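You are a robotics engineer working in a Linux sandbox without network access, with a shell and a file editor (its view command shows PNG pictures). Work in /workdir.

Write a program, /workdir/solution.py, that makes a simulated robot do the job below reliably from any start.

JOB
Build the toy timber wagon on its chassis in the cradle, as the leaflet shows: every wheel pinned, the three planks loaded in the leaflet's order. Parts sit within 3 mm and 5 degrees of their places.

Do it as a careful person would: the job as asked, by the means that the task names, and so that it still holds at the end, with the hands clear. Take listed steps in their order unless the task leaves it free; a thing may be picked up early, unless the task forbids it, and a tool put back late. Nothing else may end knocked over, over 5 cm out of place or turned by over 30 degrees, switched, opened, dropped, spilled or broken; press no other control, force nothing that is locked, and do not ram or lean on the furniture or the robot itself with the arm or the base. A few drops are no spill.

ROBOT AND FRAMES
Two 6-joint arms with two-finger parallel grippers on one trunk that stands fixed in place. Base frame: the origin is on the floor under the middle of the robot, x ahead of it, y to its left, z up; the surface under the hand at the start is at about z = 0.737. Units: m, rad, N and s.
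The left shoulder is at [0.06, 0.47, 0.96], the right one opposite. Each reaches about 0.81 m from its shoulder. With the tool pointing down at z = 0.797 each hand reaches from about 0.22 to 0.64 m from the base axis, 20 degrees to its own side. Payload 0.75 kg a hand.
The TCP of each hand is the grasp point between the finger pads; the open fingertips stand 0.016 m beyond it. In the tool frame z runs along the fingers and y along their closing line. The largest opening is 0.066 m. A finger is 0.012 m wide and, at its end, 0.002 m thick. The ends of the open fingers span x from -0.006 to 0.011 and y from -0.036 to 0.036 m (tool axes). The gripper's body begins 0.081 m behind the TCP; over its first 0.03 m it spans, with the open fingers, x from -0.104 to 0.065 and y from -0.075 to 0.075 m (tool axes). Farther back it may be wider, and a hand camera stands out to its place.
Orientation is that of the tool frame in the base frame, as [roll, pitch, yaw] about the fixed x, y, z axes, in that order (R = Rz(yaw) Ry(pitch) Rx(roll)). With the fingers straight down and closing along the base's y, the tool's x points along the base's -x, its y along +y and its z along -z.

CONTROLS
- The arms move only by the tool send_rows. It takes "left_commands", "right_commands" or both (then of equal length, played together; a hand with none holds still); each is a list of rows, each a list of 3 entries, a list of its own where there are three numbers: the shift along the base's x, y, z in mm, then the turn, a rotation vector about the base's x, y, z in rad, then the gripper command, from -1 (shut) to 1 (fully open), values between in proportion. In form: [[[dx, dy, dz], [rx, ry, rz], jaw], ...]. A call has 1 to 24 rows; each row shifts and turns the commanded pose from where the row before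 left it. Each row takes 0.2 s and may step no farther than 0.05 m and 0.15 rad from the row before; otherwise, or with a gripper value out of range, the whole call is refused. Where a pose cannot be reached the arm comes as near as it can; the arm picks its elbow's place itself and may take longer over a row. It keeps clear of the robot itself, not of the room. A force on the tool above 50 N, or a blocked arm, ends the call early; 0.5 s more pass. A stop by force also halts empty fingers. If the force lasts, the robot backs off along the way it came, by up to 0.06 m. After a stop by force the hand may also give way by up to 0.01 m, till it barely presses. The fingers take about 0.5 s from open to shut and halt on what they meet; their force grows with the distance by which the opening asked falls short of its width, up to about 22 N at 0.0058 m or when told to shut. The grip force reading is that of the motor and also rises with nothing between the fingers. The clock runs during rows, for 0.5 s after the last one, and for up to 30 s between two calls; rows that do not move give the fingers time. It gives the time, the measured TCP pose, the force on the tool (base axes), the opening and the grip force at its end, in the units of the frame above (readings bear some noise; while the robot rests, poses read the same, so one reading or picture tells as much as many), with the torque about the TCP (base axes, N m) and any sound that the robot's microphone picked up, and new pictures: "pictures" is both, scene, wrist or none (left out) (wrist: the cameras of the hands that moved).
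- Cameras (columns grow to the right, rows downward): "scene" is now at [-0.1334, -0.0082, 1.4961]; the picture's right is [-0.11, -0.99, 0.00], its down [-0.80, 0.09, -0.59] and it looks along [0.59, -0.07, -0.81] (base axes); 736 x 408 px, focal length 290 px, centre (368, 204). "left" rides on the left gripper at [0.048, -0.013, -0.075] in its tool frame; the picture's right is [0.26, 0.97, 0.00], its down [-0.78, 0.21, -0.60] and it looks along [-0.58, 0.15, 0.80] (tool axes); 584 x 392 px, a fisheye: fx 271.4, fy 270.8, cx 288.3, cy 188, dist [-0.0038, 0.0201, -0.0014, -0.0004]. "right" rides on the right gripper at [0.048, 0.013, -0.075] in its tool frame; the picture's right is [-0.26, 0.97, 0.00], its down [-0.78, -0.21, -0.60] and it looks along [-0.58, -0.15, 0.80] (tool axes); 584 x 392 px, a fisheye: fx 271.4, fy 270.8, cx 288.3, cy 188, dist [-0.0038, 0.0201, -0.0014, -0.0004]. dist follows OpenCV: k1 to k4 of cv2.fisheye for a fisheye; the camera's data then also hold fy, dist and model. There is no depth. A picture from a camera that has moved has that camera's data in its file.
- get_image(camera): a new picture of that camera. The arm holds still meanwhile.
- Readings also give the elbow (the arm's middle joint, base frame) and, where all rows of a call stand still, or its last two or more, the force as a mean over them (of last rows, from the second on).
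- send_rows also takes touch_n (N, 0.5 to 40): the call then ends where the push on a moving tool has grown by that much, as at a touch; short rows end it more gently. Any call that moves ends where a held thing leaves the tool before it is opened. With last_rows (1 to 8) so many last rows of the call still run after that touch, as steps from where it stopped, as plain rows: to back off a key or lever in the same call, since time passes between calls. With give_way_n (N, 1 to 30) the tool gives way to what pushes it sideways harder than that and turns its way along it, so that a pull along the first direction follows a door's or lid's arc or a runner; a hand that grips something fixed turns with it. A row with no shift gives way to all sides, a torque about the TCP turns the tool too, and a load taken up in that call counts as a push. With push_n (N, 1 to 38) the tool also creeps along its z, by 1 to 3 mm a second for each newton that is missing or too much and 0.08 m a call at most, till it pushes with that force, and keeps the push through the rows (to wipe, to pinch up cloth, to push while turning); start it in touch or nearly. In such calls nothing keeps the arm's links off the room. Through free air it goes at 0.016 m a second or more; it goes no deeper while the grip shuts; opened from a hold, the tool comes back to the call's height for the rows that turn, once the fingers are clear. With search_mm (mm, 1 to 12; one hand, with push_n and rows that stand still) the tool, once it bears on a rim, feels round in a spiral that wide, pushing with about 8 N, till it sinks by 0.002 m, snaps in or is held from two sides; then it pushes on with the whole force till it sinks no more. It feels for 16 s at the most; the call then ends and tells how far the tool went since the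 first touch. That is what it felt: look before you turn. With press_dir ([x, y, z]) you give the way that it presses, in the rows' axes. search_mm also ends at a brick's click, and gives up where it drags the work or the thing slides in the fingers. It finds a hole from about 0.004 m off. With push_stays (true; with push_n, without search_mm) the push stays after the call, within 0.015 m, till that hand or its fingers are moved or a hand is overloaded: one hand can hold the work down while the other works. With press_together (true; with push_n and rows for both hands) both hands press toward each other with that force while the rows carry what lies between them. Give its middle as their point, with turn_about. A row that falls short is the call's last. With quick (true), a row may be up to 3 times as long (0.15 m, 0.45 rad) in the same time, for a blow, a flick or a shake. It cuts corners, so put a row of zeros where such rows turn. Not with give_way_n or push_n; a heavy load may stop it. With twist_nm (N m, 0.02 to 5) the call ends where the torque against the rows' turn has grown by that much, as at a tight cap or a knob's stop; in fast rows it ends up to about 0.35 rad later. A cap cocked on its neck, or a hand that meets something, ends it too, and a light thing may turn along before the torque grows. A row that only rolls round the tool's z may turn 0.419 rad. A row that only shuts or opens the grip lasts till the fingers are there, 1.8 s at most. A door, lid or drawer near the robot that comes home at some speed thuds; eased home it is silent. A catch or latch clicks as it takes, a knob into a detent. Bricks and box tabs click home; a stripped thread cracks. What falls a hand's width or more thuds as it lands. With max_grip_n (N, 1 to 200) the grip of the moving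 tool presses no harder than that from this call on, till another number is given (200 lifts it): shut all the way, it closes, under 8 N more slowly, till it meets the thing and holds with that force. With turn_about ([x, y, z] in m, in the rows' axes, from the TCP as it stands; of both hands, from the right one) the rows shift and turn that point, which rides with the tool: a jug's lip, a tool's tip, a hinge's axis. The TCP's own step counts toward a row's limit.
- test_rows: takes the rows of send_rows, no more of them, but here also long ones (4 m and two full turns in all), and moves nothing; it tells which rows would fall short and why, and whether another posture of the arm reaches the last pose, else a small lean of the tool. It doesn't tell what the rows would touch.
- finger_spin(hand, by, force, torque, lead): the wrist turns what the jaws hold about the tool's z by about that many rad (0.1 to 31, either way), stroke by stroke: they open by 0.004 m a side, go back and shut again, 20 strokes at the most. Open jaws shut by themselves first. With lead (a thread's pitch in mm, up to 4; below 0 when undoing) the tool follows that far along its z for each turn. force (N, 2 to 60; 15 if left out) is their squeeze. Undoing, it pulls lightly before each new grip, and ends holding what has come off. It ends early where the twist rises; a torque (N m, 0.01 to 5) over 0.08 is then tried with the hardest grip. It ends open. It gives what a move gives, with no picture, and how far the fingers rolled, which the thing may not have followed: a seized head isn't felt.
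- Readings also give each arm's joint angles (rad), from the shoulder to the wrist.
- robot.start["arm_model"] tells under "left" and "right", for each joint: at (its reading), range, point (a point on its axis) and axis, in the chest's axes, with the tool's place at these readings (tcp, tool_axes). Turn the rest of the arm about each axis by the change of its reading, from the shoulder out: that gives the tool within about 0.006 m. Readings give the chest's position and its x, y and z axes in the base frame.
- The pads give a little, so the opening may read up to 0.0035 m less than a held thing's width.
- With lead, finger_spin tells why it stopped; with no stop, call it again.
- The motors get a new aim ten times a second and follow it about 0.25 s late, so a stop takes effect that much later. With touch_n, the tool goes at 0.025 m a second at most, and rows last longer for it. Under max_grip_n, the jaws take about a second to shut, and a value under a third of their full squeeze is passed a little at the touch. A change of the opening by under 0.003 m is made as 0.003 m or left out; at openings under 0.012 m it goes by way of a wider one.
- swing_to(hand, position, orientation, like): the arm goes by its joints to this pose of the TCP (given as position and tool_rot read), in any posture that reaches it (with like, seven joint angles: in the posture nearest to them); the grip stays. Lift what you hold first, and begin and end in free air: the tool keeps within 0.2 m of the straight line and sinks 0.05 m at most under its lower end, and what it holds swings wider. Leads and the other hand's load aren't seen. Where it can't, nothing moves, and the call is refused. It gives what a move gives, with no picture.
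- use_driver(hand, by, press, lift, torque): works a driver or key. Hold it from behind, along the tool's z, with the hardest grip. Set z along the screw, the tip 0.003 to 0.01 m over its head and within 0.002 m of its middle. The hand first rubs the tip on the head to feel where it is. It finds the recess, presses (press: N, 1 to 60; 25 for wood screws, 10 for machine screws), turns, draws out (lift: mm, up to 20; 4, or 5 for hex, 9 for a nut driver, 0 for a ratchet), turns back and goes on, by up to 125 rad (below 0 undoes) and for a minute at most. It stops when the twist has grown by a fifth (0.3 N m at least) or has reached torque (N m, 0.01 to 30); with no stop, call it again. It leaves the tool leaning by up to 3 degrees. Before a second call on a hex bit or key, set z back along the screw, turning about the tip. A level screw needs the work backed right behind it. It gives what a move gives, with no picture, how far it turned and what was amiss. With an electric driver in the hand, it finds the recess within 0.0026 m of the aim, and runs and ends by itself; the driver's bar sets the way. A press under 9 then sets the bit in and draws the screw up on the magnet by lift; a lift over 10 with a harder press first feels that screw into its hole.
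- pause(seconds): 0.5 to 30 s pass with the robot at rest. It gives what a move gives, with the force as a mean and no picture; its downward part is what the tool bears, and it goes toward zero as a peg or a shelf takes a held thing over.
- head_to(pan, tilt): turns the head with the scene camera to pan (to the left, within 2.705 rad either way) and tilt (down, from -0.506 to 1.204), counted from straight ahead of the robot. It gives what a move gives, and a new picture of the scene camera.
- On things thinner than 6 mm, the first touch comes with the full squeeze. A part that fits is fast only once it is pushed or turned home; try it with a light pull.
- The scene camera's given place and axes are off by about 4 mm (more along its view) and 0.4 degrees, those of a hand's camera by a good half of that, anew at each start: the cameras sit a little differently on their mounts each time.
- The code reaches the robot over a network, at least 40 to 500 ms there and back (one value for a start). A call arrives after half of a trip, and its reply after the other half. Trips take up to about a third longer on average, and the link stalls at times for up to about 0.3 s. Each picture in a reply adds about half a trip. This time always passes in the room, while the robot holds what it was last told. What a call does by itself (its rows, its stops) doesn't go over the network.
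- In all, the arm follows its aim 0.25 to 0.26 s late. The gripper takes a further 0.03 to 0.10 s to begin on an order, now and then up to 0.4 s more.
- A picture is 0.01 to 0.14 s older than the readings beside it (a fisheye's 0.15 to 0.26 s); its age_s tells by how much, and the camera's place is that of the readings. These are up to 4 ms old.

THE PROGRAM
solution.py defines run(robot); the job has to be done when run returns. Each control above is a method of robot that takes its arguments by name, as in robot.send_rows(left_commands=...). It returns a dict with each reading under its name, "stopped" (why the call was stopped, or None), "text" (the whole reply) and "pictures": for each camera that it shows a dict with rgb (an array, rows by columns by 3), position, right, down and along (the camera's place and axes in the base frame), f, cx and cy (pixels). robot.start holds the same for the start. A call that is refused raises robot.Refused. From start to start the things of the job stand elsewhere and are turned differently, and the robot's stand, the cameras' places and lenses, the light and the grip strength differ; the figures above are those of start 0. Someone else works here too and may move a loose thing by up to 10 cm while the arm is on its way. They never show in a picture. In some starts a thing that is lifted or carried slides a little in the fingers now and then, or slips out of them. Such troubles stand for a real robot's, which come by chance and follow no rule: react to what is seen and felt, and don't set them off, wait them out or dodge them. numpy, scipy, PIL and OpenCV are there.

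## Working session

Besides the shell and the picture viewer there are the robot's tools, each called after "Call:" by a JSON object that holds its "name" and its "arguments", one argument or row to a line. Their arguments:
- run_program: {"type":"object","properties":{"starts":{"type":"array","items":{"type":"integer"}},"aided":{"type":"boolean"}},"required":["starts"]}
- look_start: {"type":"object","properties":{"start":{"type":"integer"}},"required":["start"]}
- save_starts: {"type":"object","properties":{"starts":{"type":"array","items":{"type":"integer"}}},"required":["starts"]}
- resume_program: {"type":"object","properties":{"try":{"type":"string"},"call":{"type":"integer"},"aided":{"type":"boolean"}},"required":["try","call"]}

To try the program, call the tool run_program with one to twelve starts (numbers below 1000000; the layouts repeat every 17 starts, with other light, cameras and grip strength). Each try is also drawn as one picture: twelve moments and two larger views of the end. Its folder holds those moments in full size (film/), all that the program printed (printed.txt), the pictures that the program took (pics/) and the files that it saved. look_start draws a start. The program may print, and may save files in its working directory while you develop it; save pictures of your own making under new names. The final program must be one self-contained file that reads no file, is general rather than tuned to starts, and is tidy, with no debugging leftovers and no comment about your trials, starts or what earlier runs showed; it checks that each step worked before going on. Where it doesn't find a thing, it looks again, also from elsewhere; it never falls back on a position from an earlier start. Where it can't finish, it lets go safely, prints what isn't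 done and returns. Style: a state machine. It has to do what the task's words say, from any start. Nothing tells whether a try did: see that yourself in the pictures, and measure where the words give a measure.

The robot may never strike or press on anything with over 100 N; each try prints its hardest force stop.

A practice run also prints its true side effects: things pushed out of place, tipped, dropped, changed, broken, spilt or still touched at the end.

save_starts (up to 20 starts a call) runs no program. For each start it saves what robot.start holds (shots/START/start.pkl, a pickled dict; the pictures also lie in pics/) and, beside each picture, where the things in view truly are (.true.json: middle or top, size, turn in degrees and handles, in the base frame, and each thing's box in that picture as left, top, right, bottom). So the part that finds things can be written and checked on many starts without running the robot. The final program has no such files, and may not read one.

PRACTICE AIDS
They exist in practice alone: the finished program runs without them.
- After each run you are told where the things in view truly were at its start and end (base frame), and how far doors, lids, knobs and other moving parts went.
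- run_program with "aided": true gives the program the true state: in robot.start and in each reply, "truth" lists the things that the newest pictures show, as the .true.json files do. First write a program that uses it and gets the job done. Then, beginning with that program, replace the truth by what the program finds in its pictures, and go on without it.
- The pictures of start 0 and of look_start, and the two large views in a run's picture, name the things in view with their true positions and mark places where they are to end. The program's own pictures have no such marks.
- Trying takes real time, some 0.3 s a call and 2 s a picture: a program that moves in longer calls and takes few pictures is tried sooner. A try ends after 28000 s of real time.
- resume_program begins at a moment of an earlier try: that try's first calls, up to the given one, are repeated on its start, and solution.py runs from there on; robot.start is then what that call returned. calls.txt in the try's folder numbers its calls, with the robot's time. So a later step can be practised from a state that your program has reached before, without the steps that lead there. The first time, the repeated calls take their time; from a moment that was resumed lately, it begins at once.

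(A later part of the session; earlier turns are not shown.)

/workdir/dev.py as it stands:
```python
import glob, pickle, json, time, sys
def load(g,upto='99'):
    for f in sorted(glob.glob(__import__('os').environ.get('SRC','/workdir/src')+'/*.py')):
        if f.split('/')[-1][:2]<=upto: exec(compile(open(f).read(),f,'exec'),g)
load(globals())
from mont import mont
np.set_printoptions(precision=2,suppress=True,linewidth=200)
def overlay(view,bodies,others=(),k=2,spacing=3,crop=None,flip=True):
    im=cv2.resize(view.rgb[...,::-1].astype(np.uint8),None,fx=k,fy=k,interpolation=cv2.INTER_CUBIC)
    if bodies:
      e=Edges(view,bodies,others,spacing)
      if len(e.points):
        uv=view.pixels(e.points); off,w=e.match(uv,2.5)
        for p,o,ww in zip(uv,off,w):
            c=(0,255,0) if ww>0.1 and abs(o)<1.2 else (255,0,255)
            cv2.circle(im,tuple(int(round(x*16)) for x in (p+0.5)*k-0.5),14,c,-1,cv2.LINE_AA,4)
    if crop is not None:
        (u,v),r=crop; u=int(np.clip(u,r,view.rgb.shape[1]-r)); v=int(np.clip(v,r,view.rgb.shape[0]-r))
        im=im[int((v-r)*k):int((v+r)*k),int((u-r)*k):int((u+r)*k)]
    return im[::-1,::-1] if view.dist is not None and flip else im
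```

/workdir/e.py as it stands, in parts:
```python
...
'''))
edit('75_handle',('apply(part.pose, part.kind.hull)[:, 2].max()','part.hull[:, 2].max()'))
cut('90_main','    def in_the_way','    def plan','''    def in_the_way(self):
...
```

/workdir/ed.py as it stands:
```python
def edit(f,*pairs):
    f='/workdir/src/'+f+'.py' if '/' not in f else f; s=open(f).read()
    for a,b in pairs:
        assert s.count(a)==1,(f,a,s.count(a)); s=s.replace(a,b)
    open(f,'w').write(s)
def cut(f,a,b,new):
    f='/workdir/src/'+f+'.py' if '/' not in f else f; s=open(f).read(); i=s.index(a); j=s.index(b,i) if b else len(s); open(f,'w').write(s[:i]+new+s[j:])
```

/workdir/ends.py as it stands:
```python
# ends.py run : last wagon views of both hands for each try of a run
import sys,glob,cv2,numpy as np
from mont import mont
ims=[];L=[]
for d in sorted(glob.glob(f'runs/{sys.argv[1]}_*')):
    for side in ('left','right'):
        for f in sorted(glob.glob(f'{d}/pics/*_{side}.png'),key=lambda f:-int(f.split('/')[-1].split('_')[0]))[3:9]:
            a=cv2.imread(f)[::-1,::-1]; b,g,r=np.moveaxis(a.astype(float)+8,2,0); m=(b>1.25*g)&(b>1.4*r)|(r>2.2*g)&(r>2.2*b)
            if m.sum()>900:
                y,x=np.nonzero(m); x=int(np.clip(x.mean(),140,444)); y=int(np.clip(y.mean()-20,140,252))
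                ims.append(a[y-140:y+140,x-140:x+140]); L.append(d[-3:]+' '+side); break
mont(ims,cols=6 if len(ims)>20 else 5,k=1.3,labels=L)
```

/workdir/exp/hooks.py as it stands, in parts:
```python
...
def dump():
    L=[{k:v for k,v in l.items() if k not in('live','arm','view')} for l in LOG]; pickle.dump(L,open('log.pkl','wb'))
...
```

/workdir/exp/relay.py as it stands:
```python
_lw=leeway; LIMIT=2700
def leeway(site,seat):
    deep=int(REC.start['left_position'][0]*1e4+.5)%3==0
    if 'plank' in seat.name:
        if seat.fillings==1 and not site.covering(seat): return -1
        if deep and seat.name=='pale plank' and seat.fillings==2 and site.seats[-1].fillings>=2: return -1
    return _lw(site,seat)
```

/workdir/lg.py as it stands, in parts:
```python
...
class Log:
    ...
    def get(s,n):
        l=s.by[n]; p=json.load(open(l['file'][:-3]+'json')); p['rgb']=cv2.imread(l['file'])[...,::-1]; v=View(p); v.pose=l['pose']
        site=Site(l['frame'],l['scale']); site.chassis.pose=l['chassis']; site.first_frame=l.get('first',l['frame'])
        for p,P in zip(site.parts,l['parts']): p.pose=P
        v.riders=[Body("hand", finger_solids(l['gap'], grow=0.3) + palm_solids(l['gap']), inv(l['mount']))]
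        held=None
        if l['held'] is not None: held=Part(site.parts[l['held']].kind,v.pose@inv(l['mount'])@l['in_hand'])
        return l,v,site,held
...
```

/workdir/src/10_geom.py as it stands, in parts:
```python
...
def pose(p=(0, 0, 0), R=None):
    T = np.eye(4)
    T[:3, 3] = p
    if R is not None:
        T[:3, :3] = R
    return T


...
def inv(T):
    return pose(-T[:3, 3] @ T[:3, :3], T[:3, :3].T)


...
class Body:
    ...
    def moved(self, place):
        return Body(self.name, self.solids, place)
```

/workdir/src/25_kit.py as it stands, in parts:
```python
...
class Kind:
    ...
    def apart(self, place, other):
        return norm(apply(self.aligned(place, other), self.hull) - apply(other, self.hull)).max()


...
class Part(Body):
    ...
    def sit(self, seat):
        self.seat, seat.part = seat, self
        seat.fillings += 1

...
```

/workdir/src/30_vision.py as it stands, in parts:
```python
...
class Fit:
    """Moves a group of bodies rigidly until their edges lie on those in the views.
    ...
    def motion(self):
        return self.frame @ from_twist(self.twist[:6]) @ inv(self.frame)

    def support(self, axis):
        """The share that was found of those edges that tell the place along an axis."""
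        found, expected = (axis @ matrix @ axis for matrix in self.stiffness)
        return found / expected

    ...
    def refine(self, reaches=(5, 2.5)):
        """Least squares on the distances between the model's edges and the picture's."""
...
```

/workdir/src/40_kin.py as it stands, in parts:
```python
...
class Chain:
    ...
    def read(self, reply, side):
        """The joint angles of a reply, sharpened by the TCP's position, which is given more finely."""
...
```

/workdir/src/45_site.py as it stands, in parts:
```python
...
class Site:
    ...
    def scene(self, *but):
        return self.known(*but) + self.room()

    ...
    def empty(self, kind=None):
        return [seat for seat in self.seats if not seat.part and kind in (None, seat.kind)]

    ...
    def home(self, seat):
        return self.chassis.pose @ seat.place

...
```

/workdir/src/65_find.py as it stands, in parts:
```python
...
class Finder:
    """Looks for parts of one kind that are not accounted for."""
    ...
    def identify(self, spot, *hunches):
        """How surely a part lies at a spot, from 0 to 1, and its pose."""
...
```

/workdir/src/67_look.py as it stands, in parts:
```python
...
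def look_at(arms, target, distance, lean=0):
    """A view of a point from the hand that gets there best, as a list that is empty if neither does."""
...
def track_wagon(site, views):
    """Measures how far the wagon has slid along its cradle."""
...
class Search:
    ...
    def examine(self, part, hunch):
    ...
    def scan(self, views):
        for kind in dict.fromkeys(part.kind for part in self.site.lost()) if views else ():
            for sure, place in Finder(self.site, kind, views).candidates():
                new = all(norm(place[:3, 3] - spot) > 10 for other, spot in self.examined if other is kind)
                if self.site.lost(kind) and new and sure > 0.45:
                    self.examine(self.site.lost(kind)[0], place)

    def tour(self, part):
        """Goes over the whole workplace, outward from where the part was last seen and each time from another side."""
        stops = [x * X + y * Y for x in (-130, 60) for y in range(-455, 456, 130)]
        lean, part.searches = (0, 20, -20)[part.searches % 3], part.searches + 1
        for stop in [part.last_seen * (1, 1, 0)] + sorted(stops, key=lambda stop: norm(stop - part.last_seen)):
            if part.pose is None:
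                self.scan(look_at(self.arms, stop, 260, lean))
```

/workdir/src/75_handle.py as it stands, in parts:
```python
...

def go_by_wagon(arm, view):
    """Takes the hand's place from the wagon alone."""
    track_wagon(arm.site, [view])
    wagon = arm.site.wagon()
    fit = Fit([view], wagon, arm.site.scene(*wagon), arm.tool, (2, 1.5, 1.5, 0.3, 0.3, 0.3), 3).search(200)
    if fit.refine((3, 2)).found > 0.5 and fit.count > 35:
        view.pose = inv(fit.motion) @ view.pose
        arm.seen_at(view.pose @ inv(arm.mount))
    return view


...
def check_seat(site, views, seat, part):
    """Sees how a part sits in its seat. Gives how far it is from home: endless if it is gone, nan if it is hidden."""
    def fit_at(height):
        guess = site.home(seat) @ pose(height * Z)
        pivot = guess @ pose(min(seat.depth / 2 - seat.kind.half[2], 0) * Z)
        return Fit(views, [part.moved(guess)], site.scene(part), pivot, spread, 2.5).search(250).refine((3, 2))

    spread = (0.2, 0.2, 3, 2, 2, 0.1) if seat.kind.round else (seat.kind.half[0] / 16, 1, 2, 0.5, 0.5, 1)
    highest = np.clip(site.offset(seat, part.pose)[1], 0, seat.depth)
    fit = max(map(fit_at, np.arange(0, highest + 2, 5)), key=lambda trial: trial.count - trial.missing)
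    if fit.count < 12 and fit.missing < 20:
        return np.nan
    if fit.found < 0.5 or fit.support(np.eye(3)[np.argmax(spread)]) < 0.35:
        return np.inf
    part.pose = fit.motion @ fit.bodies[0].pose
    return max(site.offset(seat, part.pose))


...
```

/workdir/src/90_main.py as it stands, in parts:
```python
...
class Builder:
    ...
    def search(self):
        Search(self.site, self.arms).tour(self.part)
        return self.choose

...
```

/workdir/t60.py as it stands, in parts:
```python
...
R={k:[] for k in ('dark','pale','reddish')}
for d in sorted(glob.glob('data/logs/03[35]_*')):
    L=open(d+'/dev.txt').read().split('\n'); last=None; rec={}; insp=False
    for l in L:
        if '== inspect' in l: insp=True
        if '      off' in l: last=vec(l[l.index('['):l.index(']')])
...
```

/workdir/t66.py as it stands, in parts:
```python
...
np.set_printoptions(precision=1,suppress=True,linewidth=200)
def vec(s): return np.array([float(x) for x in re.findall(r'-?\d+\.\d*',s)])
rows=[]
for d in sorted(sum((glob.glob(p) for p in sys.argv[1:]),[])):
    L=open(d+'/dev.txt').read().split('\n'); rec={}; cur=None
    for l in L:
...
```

```bash
cd /workdir && cat > t68.py <<'E'
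from lg import *
import re
def vec(s): return np.array([float(x) for x in re.findall(r'-?\d+\.\d*',s)])
def est(site,views,seat,spread):
    guess=site.home(seat); part=seat.part
    fit=Fit(views,[part.moved(guess)],site.scene(part),guess,spread,2.5).search(250).refine((3,2))
    if fit.count<12 and fit.missing<20: return np.full(3,np.nan)
    if fit.found<.5 or fit.support(X)<.35: return np.full(3,99.)
    return (inv(guess)@fit.motion@guess)[:3,3]
S=[(5.7,1,2,.5,.5,1),(5.7,1.5,.5,.5,.5,1),(5.7,1.5,.25,.3,.3,1),(5.7,1.5,.1,.1,.1,1)]
R=[]
for d in sorted(glob.glob('data/logs/03[35]_*')+glob.glob('data/logs/043_*')):
    L=open(d+'/dev.txt').read().split('\n'); I=[i for i,l in enumerate(L) if '== inspect' in l]
    if not I: continue
    L=L[I[0]:]; end=[i for i,l in enumerate(L) if 'TRUE' in l][0]; n0,n1=int(L[0].split()[0]),int(L[end].split()[0])
    T={m[1]:vec(l[l.index('['):l.index(']')]) for l in L[end:end+17] for m in [re.search(r'TRUE (\w+ plank)',l)] if m}
    g=Log(d)
    for n in [n for n in g.by if n0<n<=n1][:2]:
        l,v,site,_=g.get(n)
        for seat,p in zip(site.seats[-3:],site.parts): p.sit(seat)
        for k,seat in enumerate(site.seats[-3:]):
            if seat.name in T: R.append((k,l['side']=='left',T[seat.name],np.array([est(site,[v],seat,s) for s in S]),d))
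pickle.dump(R,open('/tmp/r68.pkl','wb'))
for k in range(3):
  for side in (0,1):
    T=np.array([r[2] for r in R if r[:2]==(k,side)]); E=np.array([r[3] for r in R if r[:2]==(k,side)])
    for j in range(len(S)):
        e=E[:,j]-T; ok=abs(e[:,0])<50; print(k,'RL'[side],j,len(e),'nan',np.isnan(e[:,0]).sum(),'gone',(e[:,0]>50).sum(),'mean',e[ok].mean(0),'sd',e[ok].std(0),'max',abs(e[ok]).max(0))
E
timeout 570 python t68.py
```

```text
0 R 0 27 nan 0 gone 0 mean [-0.02 -0.1   0.25] sd [0.45 0.42 0.7 ] max [1.02 1.   1.75]
0 R 1 27 nan 0 gone 0 mean [0.03 0.   0.04] sd [0.45 0.36 0.36] max [1.02 0.83 0.91]
0 R 2 27 nan 0 gone 0 mean [ 0.03 -0.01  0.04] sd [0.46 0.38 0.35] max [1.02 0.86 0.91]
0 R 3 27 nan 0 gone 0 mean [-0.01 -0.01  0.04] sd [0.46 0.39 0.35] max [1.03 0.87 0.9 ]
0 L 0 27 nan 0 gone 0 mean [ 0.1  -0.26 -0.06] sd [0.61 0.44 0.62] max [1.89 1.57 1.57]
0 L 1 27 nan 0 gone 0 mean [ 0.   -0.19  0.03] sd [0.49 0.31 0.36] max [1.   0.67 0.85]
0 L 2 27 nan 0 gone 0 mean [-0.01 -0.17  0.04] sd [0.5  0.32 0.35] max [1.12 0.58 0.89]
0 L 3 27 nan 0 gone 0 mean [ 0.05 -0.16  0.04] sd [0.64 0.33 0.35] max [2.13 0.66 0.9 ]
1 R 0 27 nan 0 gone 0 mean [-0.34 -0.14  0.12] sd [0.41 0.59 0.64] max [1.   1.94 1.45]
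1 R 1 27 nan 0 gone 0 mean [-0.39 -0.18  0.25] sd [0.52 0.35 0.28] max [2.16 0.75 0.93]
1 R 2 27 nan 0 gone 0 mean [-0.35 -0.16  0.25] sd [0.4  0.34 0.28] max [1.05 0.78 0.91]
1 R 3 27 nan 0 gone 0 mean [-0.36 -0.16  0.26] sd [0.4  0.35 0.28] max [1.02 0.81 0.9 ]
1 L 0 27 nan 1 gone 0 mean [-0.73 -0.14  0.4 ] sd [1.41 0.53 0.58] max [6.5  1.61 2.71]
1 L 1 27 nan 1 gone 0 mean [-0.32 -0.21  0.27] sd [0.43 0.39 0.29] max [1.15 1.13 0.9 ]
1 L 2 27 nan 1 gone 0 mean [-0.54 -0.22  0.25] sd [1.27 0.39 0.28] max [6.45 1.18 0.9 ]
1 L 3 27 nan 1 gone 0 mean [-0.3  -0.23  0.25] sd [0.46 0.39 0.28] max [1.19 1.2  0.9 ]
2 R 0 22 nan 0 gone 0 mean [-0.02  0.11 -0.21] sd [0.53 0.66 0.6 ] max [1.54 1.47 1.65]
2 R 1 22 nan 0 gone 0 mean [-0.11  0.04 -0.11] sd [0.42 0.55 0.42] max [1.15 1.04 1.06]
2 R 2 22 nan 0 gone 0 mean [-0.13  0.   -0.04] sd [0.42 0.52 0.37] max [1.12 0.95 1.04]
2 R 3 22 nan 0 gone 0 mean [-0.15 -0.03  0.  ] sd [0.41 0.52 0.35] max [1.1  0.91 1.02]
2 L 0 22 nan 0 gone 0 mean [ 0.43 -0.24 -0.24] sd [0.96 0.68 0.56] max [3.71 1.81 1.31]
2 L 1 22 nan 0 gone 0 mean [ 0.3  -0.18 -0.12] sd [0.89 0.57 0.4 ] max [3.79 1.36 1.07]
2 L 2 22 nan 0 gone 0 mean [ 0.23 -0.13 -0.04] sd [0.85 0.56 0.36] max [3.58 1.26 1.02]
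2 L 3 22 nan 0 gone 0 mean [ 0.19 -0.11  0.  ] sd [0.84 0.55 0.35] max [3.52 1.18 1.  ]
```

```bash
cd /workdir && python - <<'E'
from ed import *
edit('75_handle',('''    spread = (0.2, 0.2, 3, 2, 2, 0.1) if seat.kind.round else (seat.kind.half[0] / 16, 1, 2, 0.5, 0.5, 1)
''','''    boxy = (6, 1.5, 0.3, 0.3, 0.3, 1) if "plank" in seat.name else (2.4, 1, 2, 0.5, 0.5, 1)
    spread = (0.2, 0.2, 3, 2, 2, 0.1) if seat.kind.round else boxy
'''),
('''def go_by_wagon(arm, view):
    """Takes the hand's place from the wagon alone."""
    track_wagon(arm.site, [view])
    wagon = arm.site.wagon()
''','''def go_by_wagon(arm, view, earlier=()):
    """Takes the hand's place from the wagon alone. Earlier views keep their places with respect to the wagon."""
    wagon, before = arm.site.wagon(), arm.site.chassis.pose
    track_wagon(arm.site, [view])
    for other in earlier:
        other.pose = arm.site.chassis.pose @ inv(before) @ other.pose
'''),
('''                go_by_wagon(arm, view)
''','''                go_by_wagon(arm, view, set().union(*views.values()))
'''))
edit('67_look',('''        """Goes over the whole workplace, outward from where the part was last seen and each time from another side."""
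''','''        """Goes over the whole workplace, outward from where the part was last seen and each time from another side.

        What is nowhere else may have fallen into a seat, where its colour does not stand out.
        """
'''),
('''                self.scan(look_at(self.arms, stop, 260, lean))
''','''                self.scan(look_at(self.arms, stop, 260, lean))
        for seat in self.site.empty(part.kind):
            if part.pose is None:
                self.examine(part, self.site.home(seat))
'''))
E
cat > t69.py <<'E'
from lg import *
import re
for d in sorted(glob.glob('data/logs/043_*')):
    L=open(d+'/dev.txt').read().split('\n'); g=Log(d); out=[]
    for k,name in enumerate(('dark','pale','reddish')):
        N=[int(l.split()[0]) for l in L if re.search(f'seat {name} plank [35] ',l)][:2]
        G=[g.get(n) for n in N]; site=G[1][2]; G[0][1].pose=site.chassis.pose@inv(G[0][2].chassis.pose)@G[0][1].pose; V=[x[1] for x in G]
        for j in (k+1,k)[k==2:]:
            seat=site.seats[14+j]; site.parts[j].pose=None; H=site.home(seat)
            q,P=Finder(site,seat.kind,V).identify(H[:3,3],H); out.append('%s %.2f (%.0f)'%('true' if j==k else 'FALSE',q,seat.kind.apart(P,H)))
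    print(d[-3:],*out,sep=' | ',flush=True)
E
timeout 570 python t69.py
```

```text
243 | FALSE 0.33 (133) | true 0.86 (1) | FALSE 0.45 (285) | true 0.91 (1) | true 0.90 (1)
260 | FALSE 0.32 (54) | true 0.87 (1) | FALSE 0.17 (263) | true 0.92 (1) | true 0.89 (1)
261 | FALSE 0.21 (4) | true 0.88 (1) | FALSE 0.34 (279) | true 0.90 (1) | true 0.89 (1)
262 | FALSE 0.10 (98) | true 0.86 (1) | FALSE 0.33 (315) | true 0.91 (1) | true 0.87 (1)
263 | FALSE 0.33 (57) | true 0.90 (1) | FALSE 0.45 (268) | true 0.91 (2) | true 0.91 (2)
265 | FALSE 0.18 (114) | true 0.88 (1) | FALSE 0.16 (100) | true 0.89 (1) | true 0.89 (1)
266 | FALSE 0.43 (168) | true 0.83 (1) | FALSE 0.31 (286) | true 0.91 (1) | true 0.90 (1)
267 | FALSE 0.17 (36) | true 0.90 (1) | FALSE 0.21 (195) | true 0.91 (1) | true 0.89 (1)
```

```bash
cd /workdir && cat src/*.py > solution.py && awk 'length>120' solution.py | wc -l; diff old/solution042.py solution.py; cat src/*.py exp/hooks.py exp/relay.py | sed 's/deep=int.*/deep=True/' > /tmp/devsol.py; (SOL=/tmp/devsol.py timeout 570 python fake.py 5 5 0 0 2>&1 | tail -4) & (timeout 570 python fake.py 14 7 0.02 0.002 2>&1 | tail -5); wait
```

```text
0
420,421c420,422
<     grips = [Grip((x + a / 10, 0, a / 14 - 4.5), slanted(a), way * Y, 44 * s, (a / 70) ** 2 + (x / 40) ** 2)
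<              for a in (0, 15, 30, 40, 50, 60) for x in (0, -15, -30) for way in (1, -1)]
---
>     """A slanted grip with the camera on its under side costs more, because the plank then hides most of the wagon."""
>     grips = [Grip((x + a / 10, 0, a / 14 - 4.5), slanted(a), way * Y, 44 * s, (a / scope) ** 2 + (x / 40) ** 2)
>              for a in (0, 15, 30, 40, 50, 60) for x in (0, -15, -30) for way, scope in ((1, 15), (-1, 70))]
848a850,854
>     def occupants(self, seat, play=6):
>         """The part that is home in a seat, or else those that lie in it and are not."""
>         astray = [part for part in self.loose(seat.kind) if self.entered(seat, part.pose, play)]
>         return [seat.part] if seat.part else astray
> 
850c856,857
<         return [other.part for other in self.seats if other.part and other.covers(seat)]
---
>         """The parts that bar the way into a seat, the uppermost last."""
>         return sum((self.occupants(other, other.kind.half[0]) for other in self.seats if other.covers(seat)), [])
1532c1539,1542
<         """Goes over the whole workplace, outward from where the part was last seen and each time from another side."""
---
>         """Goes over the whole workplace, outward from where the part was last seen and each time from another side.
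> 
>         What is nowhere else may have fallen into a seat, where its colour does not stand out.
>         """
1537a1548,1550
>         for seat in self.site.empty(part.kind):
>             if part.pose is None:
>                 self.examine(part, self.site.home(seat))
1773,1774c1786,1788
< def go_by_wagon(arm, view):
<     """Takes the hand's place from the wagon alone."""
---
> def go_by_wagon(arm, view, earlier=()):
>     """Takes the hand's place from the wagon alone. Earlier views keep their places with respect to the wagon."""
>     wagon, before = arm.site.wagon(), arm.site.chassis.pose
1776c1790,1791
<     wagon = arm.site.wagon()
---
>     for other in earlier:
>         other.pose = arm.site.chassis.pose @ inv(before) @ other.pose
1792a1808
>     They also stay above what a loaded plank lies on.
1800c1816,1817
<     care = 2 * (closing * (closing @ inward) + norm(inward) * Z)
---
>     shallow = inward.any() or ("plank" in part.name and arm.site.begun(part))
>     care = 2 * (closing * (closing @ inward) + shallow * Z)
1867c1884,1885
<     spread = (0.2, 0.2, 3, 2, 2, 0.1) if seat.kind.round else (seat.kind.half[0] / 16, 1, 2, 0.5, 0.5, 1)
---
>     boxy = (6, 1.5, 0.3, 0.3, 0.3, 1) if "plank" in seat.name else (2.4, 1, 2, 0.5, 0.5, 1)
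>     spread = (0.2, 0.2, 3, 2, 2, 0.1) if seat.kind.round else boxy
1902c1920
<                 go_by_wagon(arm, view)
---
>                 go_by_wagon(arm, view, set().union(*views.values()))
2122,2123c2140,2141
<         for part in site.loose(seat.kind):
<             if site.entered(seat, part.pose) and surely_home(site, seat, max(site.offset(seat, part.pose))):
---
>         for part in site.occupants(seat):
>             if surely_home(site, seat, max(site.offset(seat, part.pose))):
2160c2178
<         parts = [part for part in site.loose(seat.kind) if site.entered(seat, part.pose)] or site.loose(seat.kind)
---
>         parts = site.occupants(seat) or site.loose(seat.kind)
FAKE fell linchpin [-114. -118.    5.] [-0.71  0.71  0.  ]
FAKE fell stake [  97. -221.    5.] [0.44 0.9  0.  ]
Setback: dropped
The wagon is built.
['14', '7', '0.02', '0.002'] FAKE seated 17 board 7.0 257s
Setback: the reddish plank is not home
The wagon is built.
seated 17 calls 819 clock 1849 cpu 267
['5', '5', '0', '0'] FAKE seated 17 board 7.0 312s
```

```bash
cd /workdir && diff <(cat src/*.py) solution.py && cp solution.py old/solution044.py && rm -rf old/src044 && cp -r src old/src044; pgrep -af fake.py; grep -c "dev hooks" solution.py
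```

```text
0
```

Call:
{"name": "run_program", "arguments": {
  "starts": [276,277,278,280,281,283,284,286,287,288]
}}

```text
start 276: the program ran to its end; ended at 1568 s after 613 calls; force stops 0; side effects: none; picture: runs/044_start276/film.png
truly, at the start (base frame, m): small wheel middle [0.406, 0.128, 0.773], turned -14.0 degrees; linchpin middle [0.26, -0.458, 0.749], turned -171.0 degrees; small wheel middle [0.31, -0.266, 0.773], turned -14.0 degrees; linchpin middle [0.435, -0.361, 0.749], turned 150.0 degrees; large wheel middle [0.502, 0.104, 0.781], turned -14.0 degrees; linchpin middle [0.478, -0.269, 0.749], turned -170.0 degrees; large wheel middle [0.406, -0.29, 0.781], turned -14.0 degrees; linchpin middle [0.261, -0.424, 0.749], turned -130.0 degrees; wagon bolster middle [0.334, -0.002, 0.753], turned -104.0 degrees; wagon bolster middle [0.293, -0.033, 0.753], turned 84.0 degrees; wagon stake middle [0.264, -0.392, 0.784], turned -104.0 degrees; wagon stake middle [0.307, -0.403, 0.784], turned -104.0 degrees; wagon stake middle [0.35, -0.413, 0.784], turned -104.0 degrees; wagon stake middle [0.393, -0.424, 0.784], turned -104.0 degrees; dark toy plank middle [0.474, 0.197, 0.757], turned -104.0 degrees; pale toy plank middle [0.493, 0.272, 0.757], turned -104.0 degrees
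truly, at the end (base frame, m): small wheel middle [0.43, -0.028, 0.774], turned 166.0 degrees; small wheel middle [0.403, -0.137, 0.774], turned -14.0 degrees; linchpin middle [0.399, -0.157, 0.78], turned -72.0 degrees; large wheel middle [0.561, -0.061, 0.782], turned -14.0 degrees; linchpin middle [0.529, -0.189, 0.788], turned -101.0 degrees; large wheel middle [0.534, -0.168, 0.782], turned -14.0 degrees; wagon bolster middle [0.417, -0.082, 0.818], turned -105.0 degrees; wagon bolster middle [0.547, -0.114, 0.818], turned 76.0 degrees; wagon stake middle [0.409, -0.109, 0.845], turned -173.0 degrees; wagon stake middle [0.424, -0.055, 0.845], turned -164.0 degrees; wagon stake middle [0.541, -0.141, 0.845], turned -152.0 degrees; wagon stake middle [0.554, -0.087, 0.845], turned 174.0 degrees; dark toy plank middle [0.482, -0.098, 0.834], turned 76.0 degrees; pale toy plank middle [0.483, -0.098, 0.846], turned 76.0 degrees; reddish toy plank middle [0.483, -0.098, 0.858], turned 76.0 degrees
The wagon is built.

start 277: the program ran to its end; ended at 1768 s after 694 calls; force stops 0; side effects: none; picture: runs/044_start277/film.png
truly, at the start (base frame, m): small wheel middle [0.429, 0.262, 0.786], turned 0.0 degrees; linchpin middle [0.424, -0.308, 0.763], turned -48.0 degrees; small wheel middle [0.428, -0.134, 0.786], turned 0.0 degrees; linchpin middle [0.372, -0.317, 0.763], turned 124.0 degrees; large wheel middle [0.526, 0.262, 0.794], turned 0.0 degrees; linchpin middle [0.336, 0.013, 0.764], turned -132.0 degrees; large wheel middle [0.525, -0.134, 0.794], turned 0.0 degrees; linchpin middle [0.594, -0.113, 0.763], turned -160.0 degrees; wagon bolster middle [0.5, 0.206, 0.767], turned 161.0 degrees; wagon bolster middle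 [0.362, -0.236, 0.767], turned 56.0 degrees; wagon stake middle [0.413, -0.264, 0.797], turned -90.0 degrees; wagon stake middle [0.457, -0.264, 0.797], turned -90.0 degrees; wagon stake middle [0.5, -0.264, 0.797], turned -90.0 degrees; wagon stake middle [0.544, -0.264, 0.797], turned -90.0 degrees; dark toy plank middle [0.478, 0.344, 0.771], turned -90.0 degrees; pale toy plank middle [0.478, 0.419, 0.771], turned -90.0 degrees
truly, at the end (base frame, m): small wheel middle [0.49, 0.119, 0.788], turned -179.0 degrees; linchpin middle [0.491, -0.01, 0.793], turned -178.0 degrees; small wheel middle [0.491, 0.01, 0.787], turned 0.0 degrees; linchpin middle [0.622, 0.14, 0.801], turned 6.0 degrees; large wheel middle [0.622, 0.12, 0.795], turned 0.0 degrees; linchpin middle [0.622, -0.009, 0.801], turned -56.0 degrees; large wheel middle [0.622, 0.011, 0.795], turned 0.0 degrees; linchpin middle [0.491, 0.14, 0.793], turned 33.0 degrees; wagon bolster middle [0.622, 0.065, 0.83], turned 91.0 degrees; wagon bolster middle [0.491, 0.065, 0.83], turned -91.0 degrees; wagon stake middle [0.49, 0.038, 0.856], turned -138.0 degrees; wagon stake middle [0.491, 0.093, 0.856], turned -8.0 degrees; wagon stake middle [0.622, 0.038, 0.856], turned 65.0 degrees; wagon stake middle [0.621, 0.093, 0.856], turned 34.0 degrees; dark toy plank middle [0.557, 0.066, 0.846], turned 90.0 degrees; pale toy plank middle [0.558, 0.064, 0.857], turned 90.0 degrees
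The wagon is built.

start 278: the program ran to its end; ended at 1678 s after 661 calls; force stops 0; side effects: none; picture: runs/044_start278/film.png
truly, at the start (base frame, m): small wheel middle [0.373, 0.23, 0.781], turned 6.0 degrees; linchpin middle [0.618, -0.091, 0.758], turned 150.0 degrees; small wheel middle [0.413, -0.163, 0.781], turned 6.0 degrees; linchpin middle [0.321, -0.047, 0.758], turned 50.0 degrees; large wheel middle [0.469, 0.24, 0.789], turned 6.0 degrees; linchpin middle [0.41, -0.323, 0.758], turned -62.0 degrees; large wheel middle [0.509, -0.154, 0.789], turned 6.0 degrees; linchpin middle [0.444, -0.089, 0.758], turned -59.0 degrees; wagon bolster middle [0.412, 0.168, 0.762], turned 36.0 degrees; wagon bolster middle [0.383, -0.076, 0.762], turned 6.0 degrees; wagon stake middle [0.412, -0.294, 0.792], turned -84.0 degrees; wagon stake middle [0.455, -0.29, 0.792], turned -84.0 degrees; wagon stake middle [0.498, -0.286, 0.792], turned -84.0 degrees; wagon stake middle [0.541, -0.281, 0.792], turned -84.0 degrees; dark toy plank middle [0.413, 0.316, 0.766], turned -84.0 degrees; pale toy plank middle [0.405, 0.391, 0.766], turned -84.0 degrees
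truly, at the end (base frame, m): small wheel middle [0.447, 0.095, 0.783], turned 6.0 degrees; small wheel middle [0.457, -0.014, 0.783], turned 6.0 degrees; linchpin middle [0.459, -0.035, 0.788], turned 135.0 degrees; large wheel middle [0.577, 0.107, 0.79], turned 6.0 degrees; linchpin middle [0.445, 0.115, 0.788], turned 42.0 degrees; large wheel middle [0.588, -0.001, 0.79], turned 6.0 degrees; linchpin middle [0.589, -0.022, 0.796], turned -145.0 degrees; wagon bolster middle [0.583, 0.052, 0.826], turned -86.0 degrees; wagon bolster middle [0.452, 0.04, 0.826], turned 95.0 degrees; wagon stake middle [0.455, 0.013, 0.852], turned -119.0 degrees; wagon stake middle [0.45, 0.068, 0.852], turned -107.0 degrees; wagon stake middle [0.584, 0.025, 0.852], turned -143.0 degrees; wagon stake middle [0.58, 0.08, 0.852], turned -145.0 degrees; dark toy plank middle [0.517, 0.047, 0.841], turned 95.0 degrees; pale toy plank middle [0.518, 0.048, 0.852], turned 95.0 degrees; reddish toy plank middle [0.518, 0.046, 0.864], turned -85.0 degrees
Setback: the rear left stake is stuck on its way
The wagon is built.

start 280: the program ran to its end; ended at 1598 s after 693 calls; force stops 0; side effects: none; picture: runs/044_start280/film.png
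truly, at the start (base frame, m): small wheel middle [0.494, 0.145, 0.78], turned -10.0 degrees; linchpin middle [0.342, -0.331, 0.758], turned 85.0 degrees; small wheel middle [0.428, -0.23, 0.78], turned -10.0 degrees; linchpin middle [0.463, -0.203, 0.758], turned 98.0 degrees; large wheel middle [0.586, 0.128, 0.788], turned -10.0 degrees; linchpin middle [0.379, -0.314, 0.758], turned -91.0 degrees; large wheel middle [0.519, -0.247, 0.788], turned -10.0 degrees; linchpin middle [0.371, -0.061, 0.759], turned 150.0 degrees; wagon bolster middle [0.362, -0.245, 0.762], turned 76.0 degrees; wagon bolster middle [0.495, -0.168, 0.762], turned 2.0 degrees; wagon stake middle [0.392, -0.352, 0.791], turned -100.0 degrees; wagon stake middle [0.433, -0.359, 0.791], turned -100.0 degrees; wagon stake middle [0.474, -0.366, 0.791], turned -100.0 degrees; wagon stake middle [0.516, -0.373, 0.791], turned -100.0 degrees; dark toy plank middle [0.554, 0.214, 0.766], turned -100.0 degrees; pale toy plank middle [0.566, 0.286, 0.766], turned -100.0 degrees
truly, at the end (base frame, m): small wheel middle [0.529, -0.004, 0.781], turned -9.0 degrees; small wheel middle [0.511, -0.108, 0.781], turned -9.0 degrees; linchpin middle [0.632, -0.149, 0.794], turned -178.0 degrees; large wheel middle [0.653, -0.026, 0.789], turned -9.0 degrees; large wheel middle [0.636, -0.128, 0.789], turned -9.0 degrees; linchpin middle [0.508, -0.128, 0.787], turned -40.0 degrees; wagon bolster middle [0.52, -0.056, 0.823], turned -98.0 degrees; wagon bolster middle [0.645, -0.077, 0.823], turned -98.0 degrees; wagon stake middle [0.516, -0.082, 0.848], turned -26.0 degrees; wagon stake middle [0.524, -0.03, 0.848], turned -24.0 degrees; wagon stake middle [0.641, -0.103, 0.848], turned -11.0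 degrees; wagon stake middle [0.648, -0.051, 0.848], turned -143.0 degrees; dark toy plank middle [0.583, -0.067, 0.838], turned 81.0 degrees; pale toy plank middle [0.583, -0.067, 0.849], turned 81.0 degrees; reddish toy plank middle [0.584, -0.067, 0.86], turned 81.0 degrees
Setback: the linchpin does not show in the fingers
The wagon is built.

start 281: the program ran to its end; ended at 1492 s after 655 calls; force stops 0; side effects: none; picture: runs/044_start281/film.png
truly, at the start (base frame, m): small wheel middle [0.363, 0.237, 0.779], turned 15.0 degrees; linchpin middle [0.397, -0.029, 0.755], turned -168.0 degrees; small wheel middle [0.463, -0.146, 0.779], turned 15.0 degrees; large wheel middle [0.456, 0.261, 0.787], turned -120.0 degrees; linchpin middle [0.369, -0.106, 0.755], turned 12.0 degrees; large wheel middle [0.557, -0.121, 0.787], turned -120.0 degrees; wagon bolster middle [0.334, 0.152, 0.76], turned 134.0 degrees; wagon bolster middle [0.469, -0.078, 0.76], turned 169.0 degrees; wagon stake middle [0.482, -0.276, 0.79], turned -75.0 degrees; wagon stake middle [0.524, -0.265, 0.79], turned -75.0 degrees; wagon stake middle [0.566, -0.254, 0.79], turned -75.0 degrees; wagon stake middle [0.608, -0.243, 0.79], turned -75.0 degrees; dark toy plank middle [0.389, 0.328, 0.764], turned -75.0 degrees; pale toy plank middle [0.37, 0.401, 0.764], turned -75.0 degrees; reddish toy plank middle [0.54, 0.348, 0.764], turned 15.0 degrees; wagon chassis middle [0.52, 0.074, 0.797], turned -75.0 degrees
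truly, at the end (base frame, m): small wheel middle [0.458, 0.112, 0.78], turned 14.0 degrees; small wheel middle [0.484, 0.006, 0.78], turned 14.0 degrees; large wheel middle [0.585, 0.144, 0.788], turned 14.0 degrees; large wheel middle [0.611, 0.039, 0.788], turned 14.0 degrees; linchpin middle [0.452, 0.132, 0.786], turned -106.0 degrees; wagon bolster middle [0.598, 0.092, 0.823], turned -74.0 degrees; wagon bolster middle [0.471, 0.059, 0.823], turned -77.0 degrees; wagon stake middle [0.477, 0.032, 0.849], turned -4.0 degrees; wagon stake middle [0.465, 0.086, 0.849], turned 6.0 degrees; wagon stake middle [0.59, 0.118, 0.849], turned 36.0 degrees; dark toy plank middle [0.535, 0.076, 0.838], turned 104.0 degrees; pale toy plank middle [0.535, 0.075, 0.85], turned 104.0 degrees; reddish toy plank middle [0.536, 0.076, 0.862], turned -76.0 degrees
Setback: the linchpin is not where it was
The wagon is built.

start 283: the program ran to its end; ended at 1584 s after 682 calls; force stops 0; side effects: none; picture: runs/044_start283/film.png
truly, at the start (base frame, m): small wheel middle [0.403, 0.15, 0.78], turned -171.0 degrees; linchpin middle [0.596, -0.334, 0.757], turned -175.0 degrees; small wheel middle [0.444, -0.245, 0.78], turned -171.0 degrees; linchpin middle [0.464, -0.447, 0.757], turned 78.0 degrees; large wheel middle [0.499, 0.16, 0.788], turned 6.0 degrees; linchpin middle [0.638, -0.268, 0.757], turned -135.0 degrees; large wheel middle [0.54, -0.235, 0.788], turned 6.0 degrees; linchpin middle [0.502, -0.421, 0.757], turned -69.0 degrees; wagon bolster middle [0.367, -0.255, 0.761], turned -93.0 degrees; wagon bolster middle [0.679, -0.217, 0.761], turned 112.0 degrees; wagon stake middle [0.443, -0.377, 0.791], turned -84.0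 degrees; wagon stake middle [0.486, -0.372, 0.791], turned -84.0 degrees; wagon stake middle [0.529, -0.368, 0.791], turned -84.0 degrees; wagon stake middle [0.573, -0.363, 0.791], turned -84.0 degrees; dark toy plank middle [0.442, 0.237, 0.765], turned -84.0 degrees; pale toy plank middle [0.435, 0.312, 0.765], turned -84.0 degrees
truly, at the end (base frame, m): small wheel middle [0.476, 0.014, 0.782], turned 6.0 degrees; linchpin middle [0.474, 0.034, 0.787], turned -27.0 degrees; small wheel middle [0.488, -0.095, 0.782], turned 6.0 degrees; large wheel middle [0.608, 0.027, 0.789], turned 6.0 degrees; linchpin middle [0.621, -0.102, 0.795], turned -105.0 degrees; large wheel middle [0.619, -0.082, 0.789], turned 6.0 degrees; linchpin middle [0.49, -0.116, 0.787], turned -161.0 degrees; wagon bolster middle [0.613, -0.027, 0.825], turned -83.0 degrees; wagon bolster middle [0.482, -0.041, 0.825], turned 96.0 degrees; wagon stake middle [0.485, -0.068, 0.851], turned 1.0 degrees; wagon stake middle [0.479, -0.013, 0.851], turned -96.0 degrees; wagon stake middle [0.616, -0.055, 0.851], turned -175.0 degrees; wagon stake middle [0.609, 0.0, 0.851], turned -141.0 degrees; dark toy plank middle [0.548, -0.034, 0.84], turned 96.0 degrees; pale toy plank middle [0.548, -0.034, 0.852], turned 95.0 degrees; reddish toy plank middle [0.549, -0.034, 0.864], turned 95.0 degrees
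The wagon is built.

start 284: the program ran to its end; ended at 1553 s after 653 calls; force stops 0; side effects: none; picture: runs/044_start284/film.png
truly, at the start (base frame, m): small wheel middle [0.418, 0.246, 0.778], turned -171.0 degrees; linchpin middle [0.365, -0.1, 0.755], turned -5.0 degrees; small wheel middle [0.401, -0.141, 0.778], turned -171.0 degrees; linchpin middle [0.329, -0.193, 0.755], turned 95.0 degrees; large wheel middle [0.512, 0.242, 0.785], turned -3.0 degrees; linchpin middle [0.577, -0.318, 0.755], turned -45.0 degrees; large wheel middle [0.496, -0.145, 0.785], turned -3.0 degrees; linchpin middle [0.481, -0.342, 0.755], turned 56.0 degrees; wagon bolster middle [0.356, 0.138, 0.759], turned -56.0 degrees; wagon bolster middle [0.445, 0.194, 0.759], turned -174.0 degrees; wagon stake middle [0.381, -0.268, 0.788], turned -92.0 degrees; wagon stake middle [0.424, -0.27, 0.788], turned -92.0 degrees; wagon stake middle [0.466, -0.272, 0.788], turned -92.0 degrees; wagon stake middle [0.509, -0.273, 0.788], turned -92.0 degrees; dark toy plank middle [0.469, 0.325, 0.763], turned -92.0 degrees; pale toy plank middle [0.472, 0.398, 0.763], turned -92.0 degrees
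truly, at the end (base frame, m): small wheel middle [0.469, 0.104, 0.779], turned 177.0 degrees; linchpin middle [0.47, 0.124, 0.784], turned 8.0 degrees; small wheel middle [0.463, -0.004, 0.779], turned -3.0 degrees; large wheel middle [0.597, 0.096, 0.786], turned -3.0 degrees; linchpin middle [0.462, -0.023, 0.784], turned 175.0 degrees; large wheel middle [0.591, -0.01, 0.786], turned -3.0 degrees; linchpin middle [0.59, -0.03, 0.792], turned -150.0 degrees; wagon bolster middle [0.466, 0.051, 0.821], turned 86.0 degrees; wagon bolster middle [0.594, 0.043, 0.821], turned -93.0 degrees; wagon stake middle [0.464, 0.024, 0.846], turned -151.0 degrees; wagon stake middle [0.468, 0.077, 0.846], turned -127.0 degrees; wagon stake middle [0.592, 0.016, 0.846], turned -166.0 degrees; dark toy plank middle [0.531, 0.047, 0.836], turned 87.0 degrees; pale toy plank middle [0.53, 0.047, 0.847], turned 86.0 degrees; reddish toy plank middle [0.53, 0.047, 0.859], turned 87.0 degrees; plywood panel middle [0.45, -0.83, 0.811], turned 90.0 degrees
The wagon is built.

start 286: the program ran to its end; ended at 1569 s after 698 calls; force stops 0; side effects: none; picture: runs/044_start286/film.png
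truly, at the start (base frame, m): small wheel middle [0.394, 0.161, 0.774], turned -3.0 degrees; linchpin middle [0.471, -0.281, 0.75], turned -19.0 degrees; small wheel middle [0.371, -0.239, 0.774], turned -3.0 degrees; linchpin middle [0.544, -0.183, 0.75], turned 6.0 degrees; large wheel middle [0.492, 0.156, 0.782], turned -169.0 degrees; linchpin middle [0.478, -0.412, 0.75], turned -10.0 degrees; large wheel middle [0.469, -0.244, 0.782], turned -169.0 degrees; linchpin middle [0.516, -0.422, 0.75], turned 116.0 degrees; wagon bolster middle [0.435, -0.167, 0.755], turned -11.0 degrees; wagon bolster middle [0.322, -0.044, 0.755], turned -150.0 degrees; wagon stake middle [0.349, -0.369, 0.785], turned -93.0 degrees; wagon stake middle [0.393, -0.372, 0.785], turned -93.0 degrees; wagon stake middle [0.437, -0.374, 0.785], turned -93.0 degrees; wagon stake middle [0.481, -0.377, 0.785], turned -93.0 degrees; dark toy plank middle [0.448, 0.241, 0.759], turned -93.0 degrees; pale toy plank middle [0.452, 0.317, 0.759], turned -93.0 degrees
truly, at the end (base frame, m): small wheel middle [0.447, 0.013, 0.775], turned -3.0 degrees; linchpin middle [0.448, 0.033, 0.781], turned -60.0 degrees; small wheel middle [0.441, -0.099, 0.775], turned -3.0 degrees; large wheel middle [0.58, 0.005, 0.783], turned -3.0 degrees; linchpin middle [0.44, -0.119, 0.781], turned 166.0 degrees; large wheel middle [0.574, -0.104, 0.783], turned -3.0 degrees; wagon bolster middle [0.577, -0.049, 0.819], turned 87.0 degrees; wagon bolster middle [0.444, -0.043, 0.819], turned -93.0 degrees; wagon stake middle [0.443, -0.071, 0.845], turned -152.0 degrees; wagon stake middle [0.446, -0.015, 0.845], turned -126.0 degrees; wagon stake middle [0.575, -0.077, 0.845], turned -128.0 degrees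; wagon stake middle [0.578, -0.021, 0.845], turned -177.0 degrees; dark toy plank middle [0.512, -0.047, 0.834], turned 87.0 degrees; pale toy plank middle [0.511, -0.046, 0.846], turned 87.0 degrees; reddish toy plank middle [0.511, -0.047, 0.858], turned 87.0 degrees
Setback: the fingers did not close on the linchpin
The wagon is built.

start 287: the program ran to its end; ended at 1584 s after 616 calls; force stops 0; side effects: none; picture: runs/044_start287/film.png
truly, at the start (base frame, m): small wheel middle [0.52, 0.155, 0.783], turned -1.0 degrees; linchpin middle [0.453, -0.257, 0.759], turned -42.0 degrees; small wheel middle [0.511, -0.25, 0.783], turned -1.0 degrees; linchpin middle [0.734, -0.294, 0.759], turned 124.0 degrees; large wheel middle [0.619, 0.152, 0.791], turned -116.0 degrees; large wheel middle [0.609, -0.252, 0.791], turned -116.0 degrees; linchpin middle [0.459, -0.22, 0.759], turned -76.0 degrees; wagon bolster middle [0.464, 0.043, 0.763], turned 111.0 degrees; wagon bolster middle [0.468, -0.184, 0.763], turned -173.0 degrees; wagon stake middle [0.493, -0.383, 0.794], turned -91.0 degrees; wagon stake middle [0.537, -0.384, 0.794], turned -91.0 degrees; wagon stake middle [0.582, -0.385, 0.794], turned -91.0 degrees; wagon stake middle [0.626, -0.386, 0.794], turned -91.0 degrees; dark toy plank middle [0.571, 0.237, 0.767], turned -91.0 degrees; pale toy plank middle [0.573, 0.314, 0.767], turned -91.0 degrees; reddish toy plank middle [0.726, 0.214, 0.767], turned -1.0 degrees
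truly, at the end (base frame, m): small wheel middle [0.575, 0.009, 0.784], turned -1.0 degrees; linchpin middle [0.573, -0.125, 0.79], turned 79.0 degrees; small wheel middle [0.573, -0.104, 0.784], turned -1.0 degrees; linchpin middle [0.575, 0.029, 0.79], turned 112.0 degrees; large wheel middle [0.709, 0.006, 0.792], turned -1.0 degrees; large wheel middle [0.708, -0.105, 0.792], turned -1.0 degrees; wagon bolster middle [0.708, -0.049, 0.828], turned 89.0 degrees; wagon bolster middle [0.574, -0.048, 0.828], turned 89.0 degrees; wagon stake middle [0.573, -0.076, 0.855], turned -124.0 degrees; wagon stake middle [0.575, -0.02, 0.855], turned -113.0 degrees; wagon stake middle [0.709, -0.021, 0.855], turned -147.0 degrees; dark toy plank middle [0.641, -0.048, 0.844], turned 89.0 degrees; pale toy plank middle [0.641, -0.048, 0.856], turned 89.0 degrees; reddish toy plank middle [0.642, -0.049, 0.867], turned 89.0 degrees
The wagon is built.

start 288: the program ran to its end; ended at 1348 s after 627 calls; force stops 0; side effects: none; picture: runs/044_start288/film.png
truly, at the start (base frame, m): small wheel middle [0.3, 0.281, 0.775], turned 14.0 degrees; small wheel middle [0.395, -0.102, 0.775], turned 14.0 degrees; linchpin middle [0.602, -0.159, 0.752], turned -123.0 degrees; large wheel middle [0.394, 0.304, 0.783], turned 14.0 degrees; large wheel middle [0.488, -0.079, 0.783], turned 14.0 degrees; linchpin middle [0.446, -0.12, 0.752], turned 85.0 degrees; wagon bolster middle [0.281, 0.199, 0.756], turned -77.0 degrees; wagon bolster middle [0.611, -0.071, 0.756], turned -113.0 degrees; wagon stake middle [0.412, -0.231, 0.786], turned -76.0 degrees; wagon stake middle [0.454, -0.221, 0.786], turned -76.0 degrees; wagon stake middle [0.496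, -0.211, 0.786], turned -76.0 degrees; wagon stake middle [0.538, -0.2, 0.786], turned -76.0 degrees; dark toy plank middle [0.327, 0.371, 0.76], turned -76.0 degrees; pale toy plank middle [0.309, 0.444, 0.76], turned -76.0 degrees; reddish toy plank middle [0.478, 0.389, 0.76], turned 14.0 degrees; wagon chassis middle [0.455, 0.116, 0.794], turned -76.0 degrees
truly, at the end (base frame, m): small wheel middle [0.395, 0.159, 0.777], turned 13.0 degrees; small wheel middle [0.42, 0.053, 0.777], turned 13.0 degrees; large wheel middle [0.522, 0.188, 0.784], turned 13.0 degrees; large wheel middle [0.547, 0.083, 0.784], turned 13.0 degrees; linchpin middle [0.39, 0.179, 0.782], turned -20.0 degrees; wagon bolster middle [0.534, 0.136, 0.819], turned 104.0 degrees; wagon bolster middle [0.408, 0.106, 0.819], turned -77.0 degrees; wagon stake middle [0.414, 0.079, 0.845], turned 8.0 degrees; wagon stake middle [0.401, 0.132, 0.845], turned 45.0 degrees; wagon stake middle [0.541, 0.109, 0.845], turned 10.0 degrees; wagon stake middle [0.528, 0.162, 0.845], turned 32.0 degrees; dark toy plank middle [0.471, 0.122, 0.835], turned 103.0 degrees; pale toy plank middle [0.471, 0.12, 0.846], turned 103.0 degrees; reddish toy plank middle [0.471, 0.12, 0.858], turned -77.0 degrees; plywood panel middle [0.636, -0.746, 0.807], turned -74.0 degrees
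The wagon is built.
```

```bash
cd /workdir && diff solution.py old/solution044.py && echo same && wc solution.py && python ends.py 044 && ls v | head
```

```text
same
  2345  14941 115782 solution.py
a.png
b.png
k.png
m1.png
m2.png
m3.png
p.png
s.png
w.png
w2.png
```

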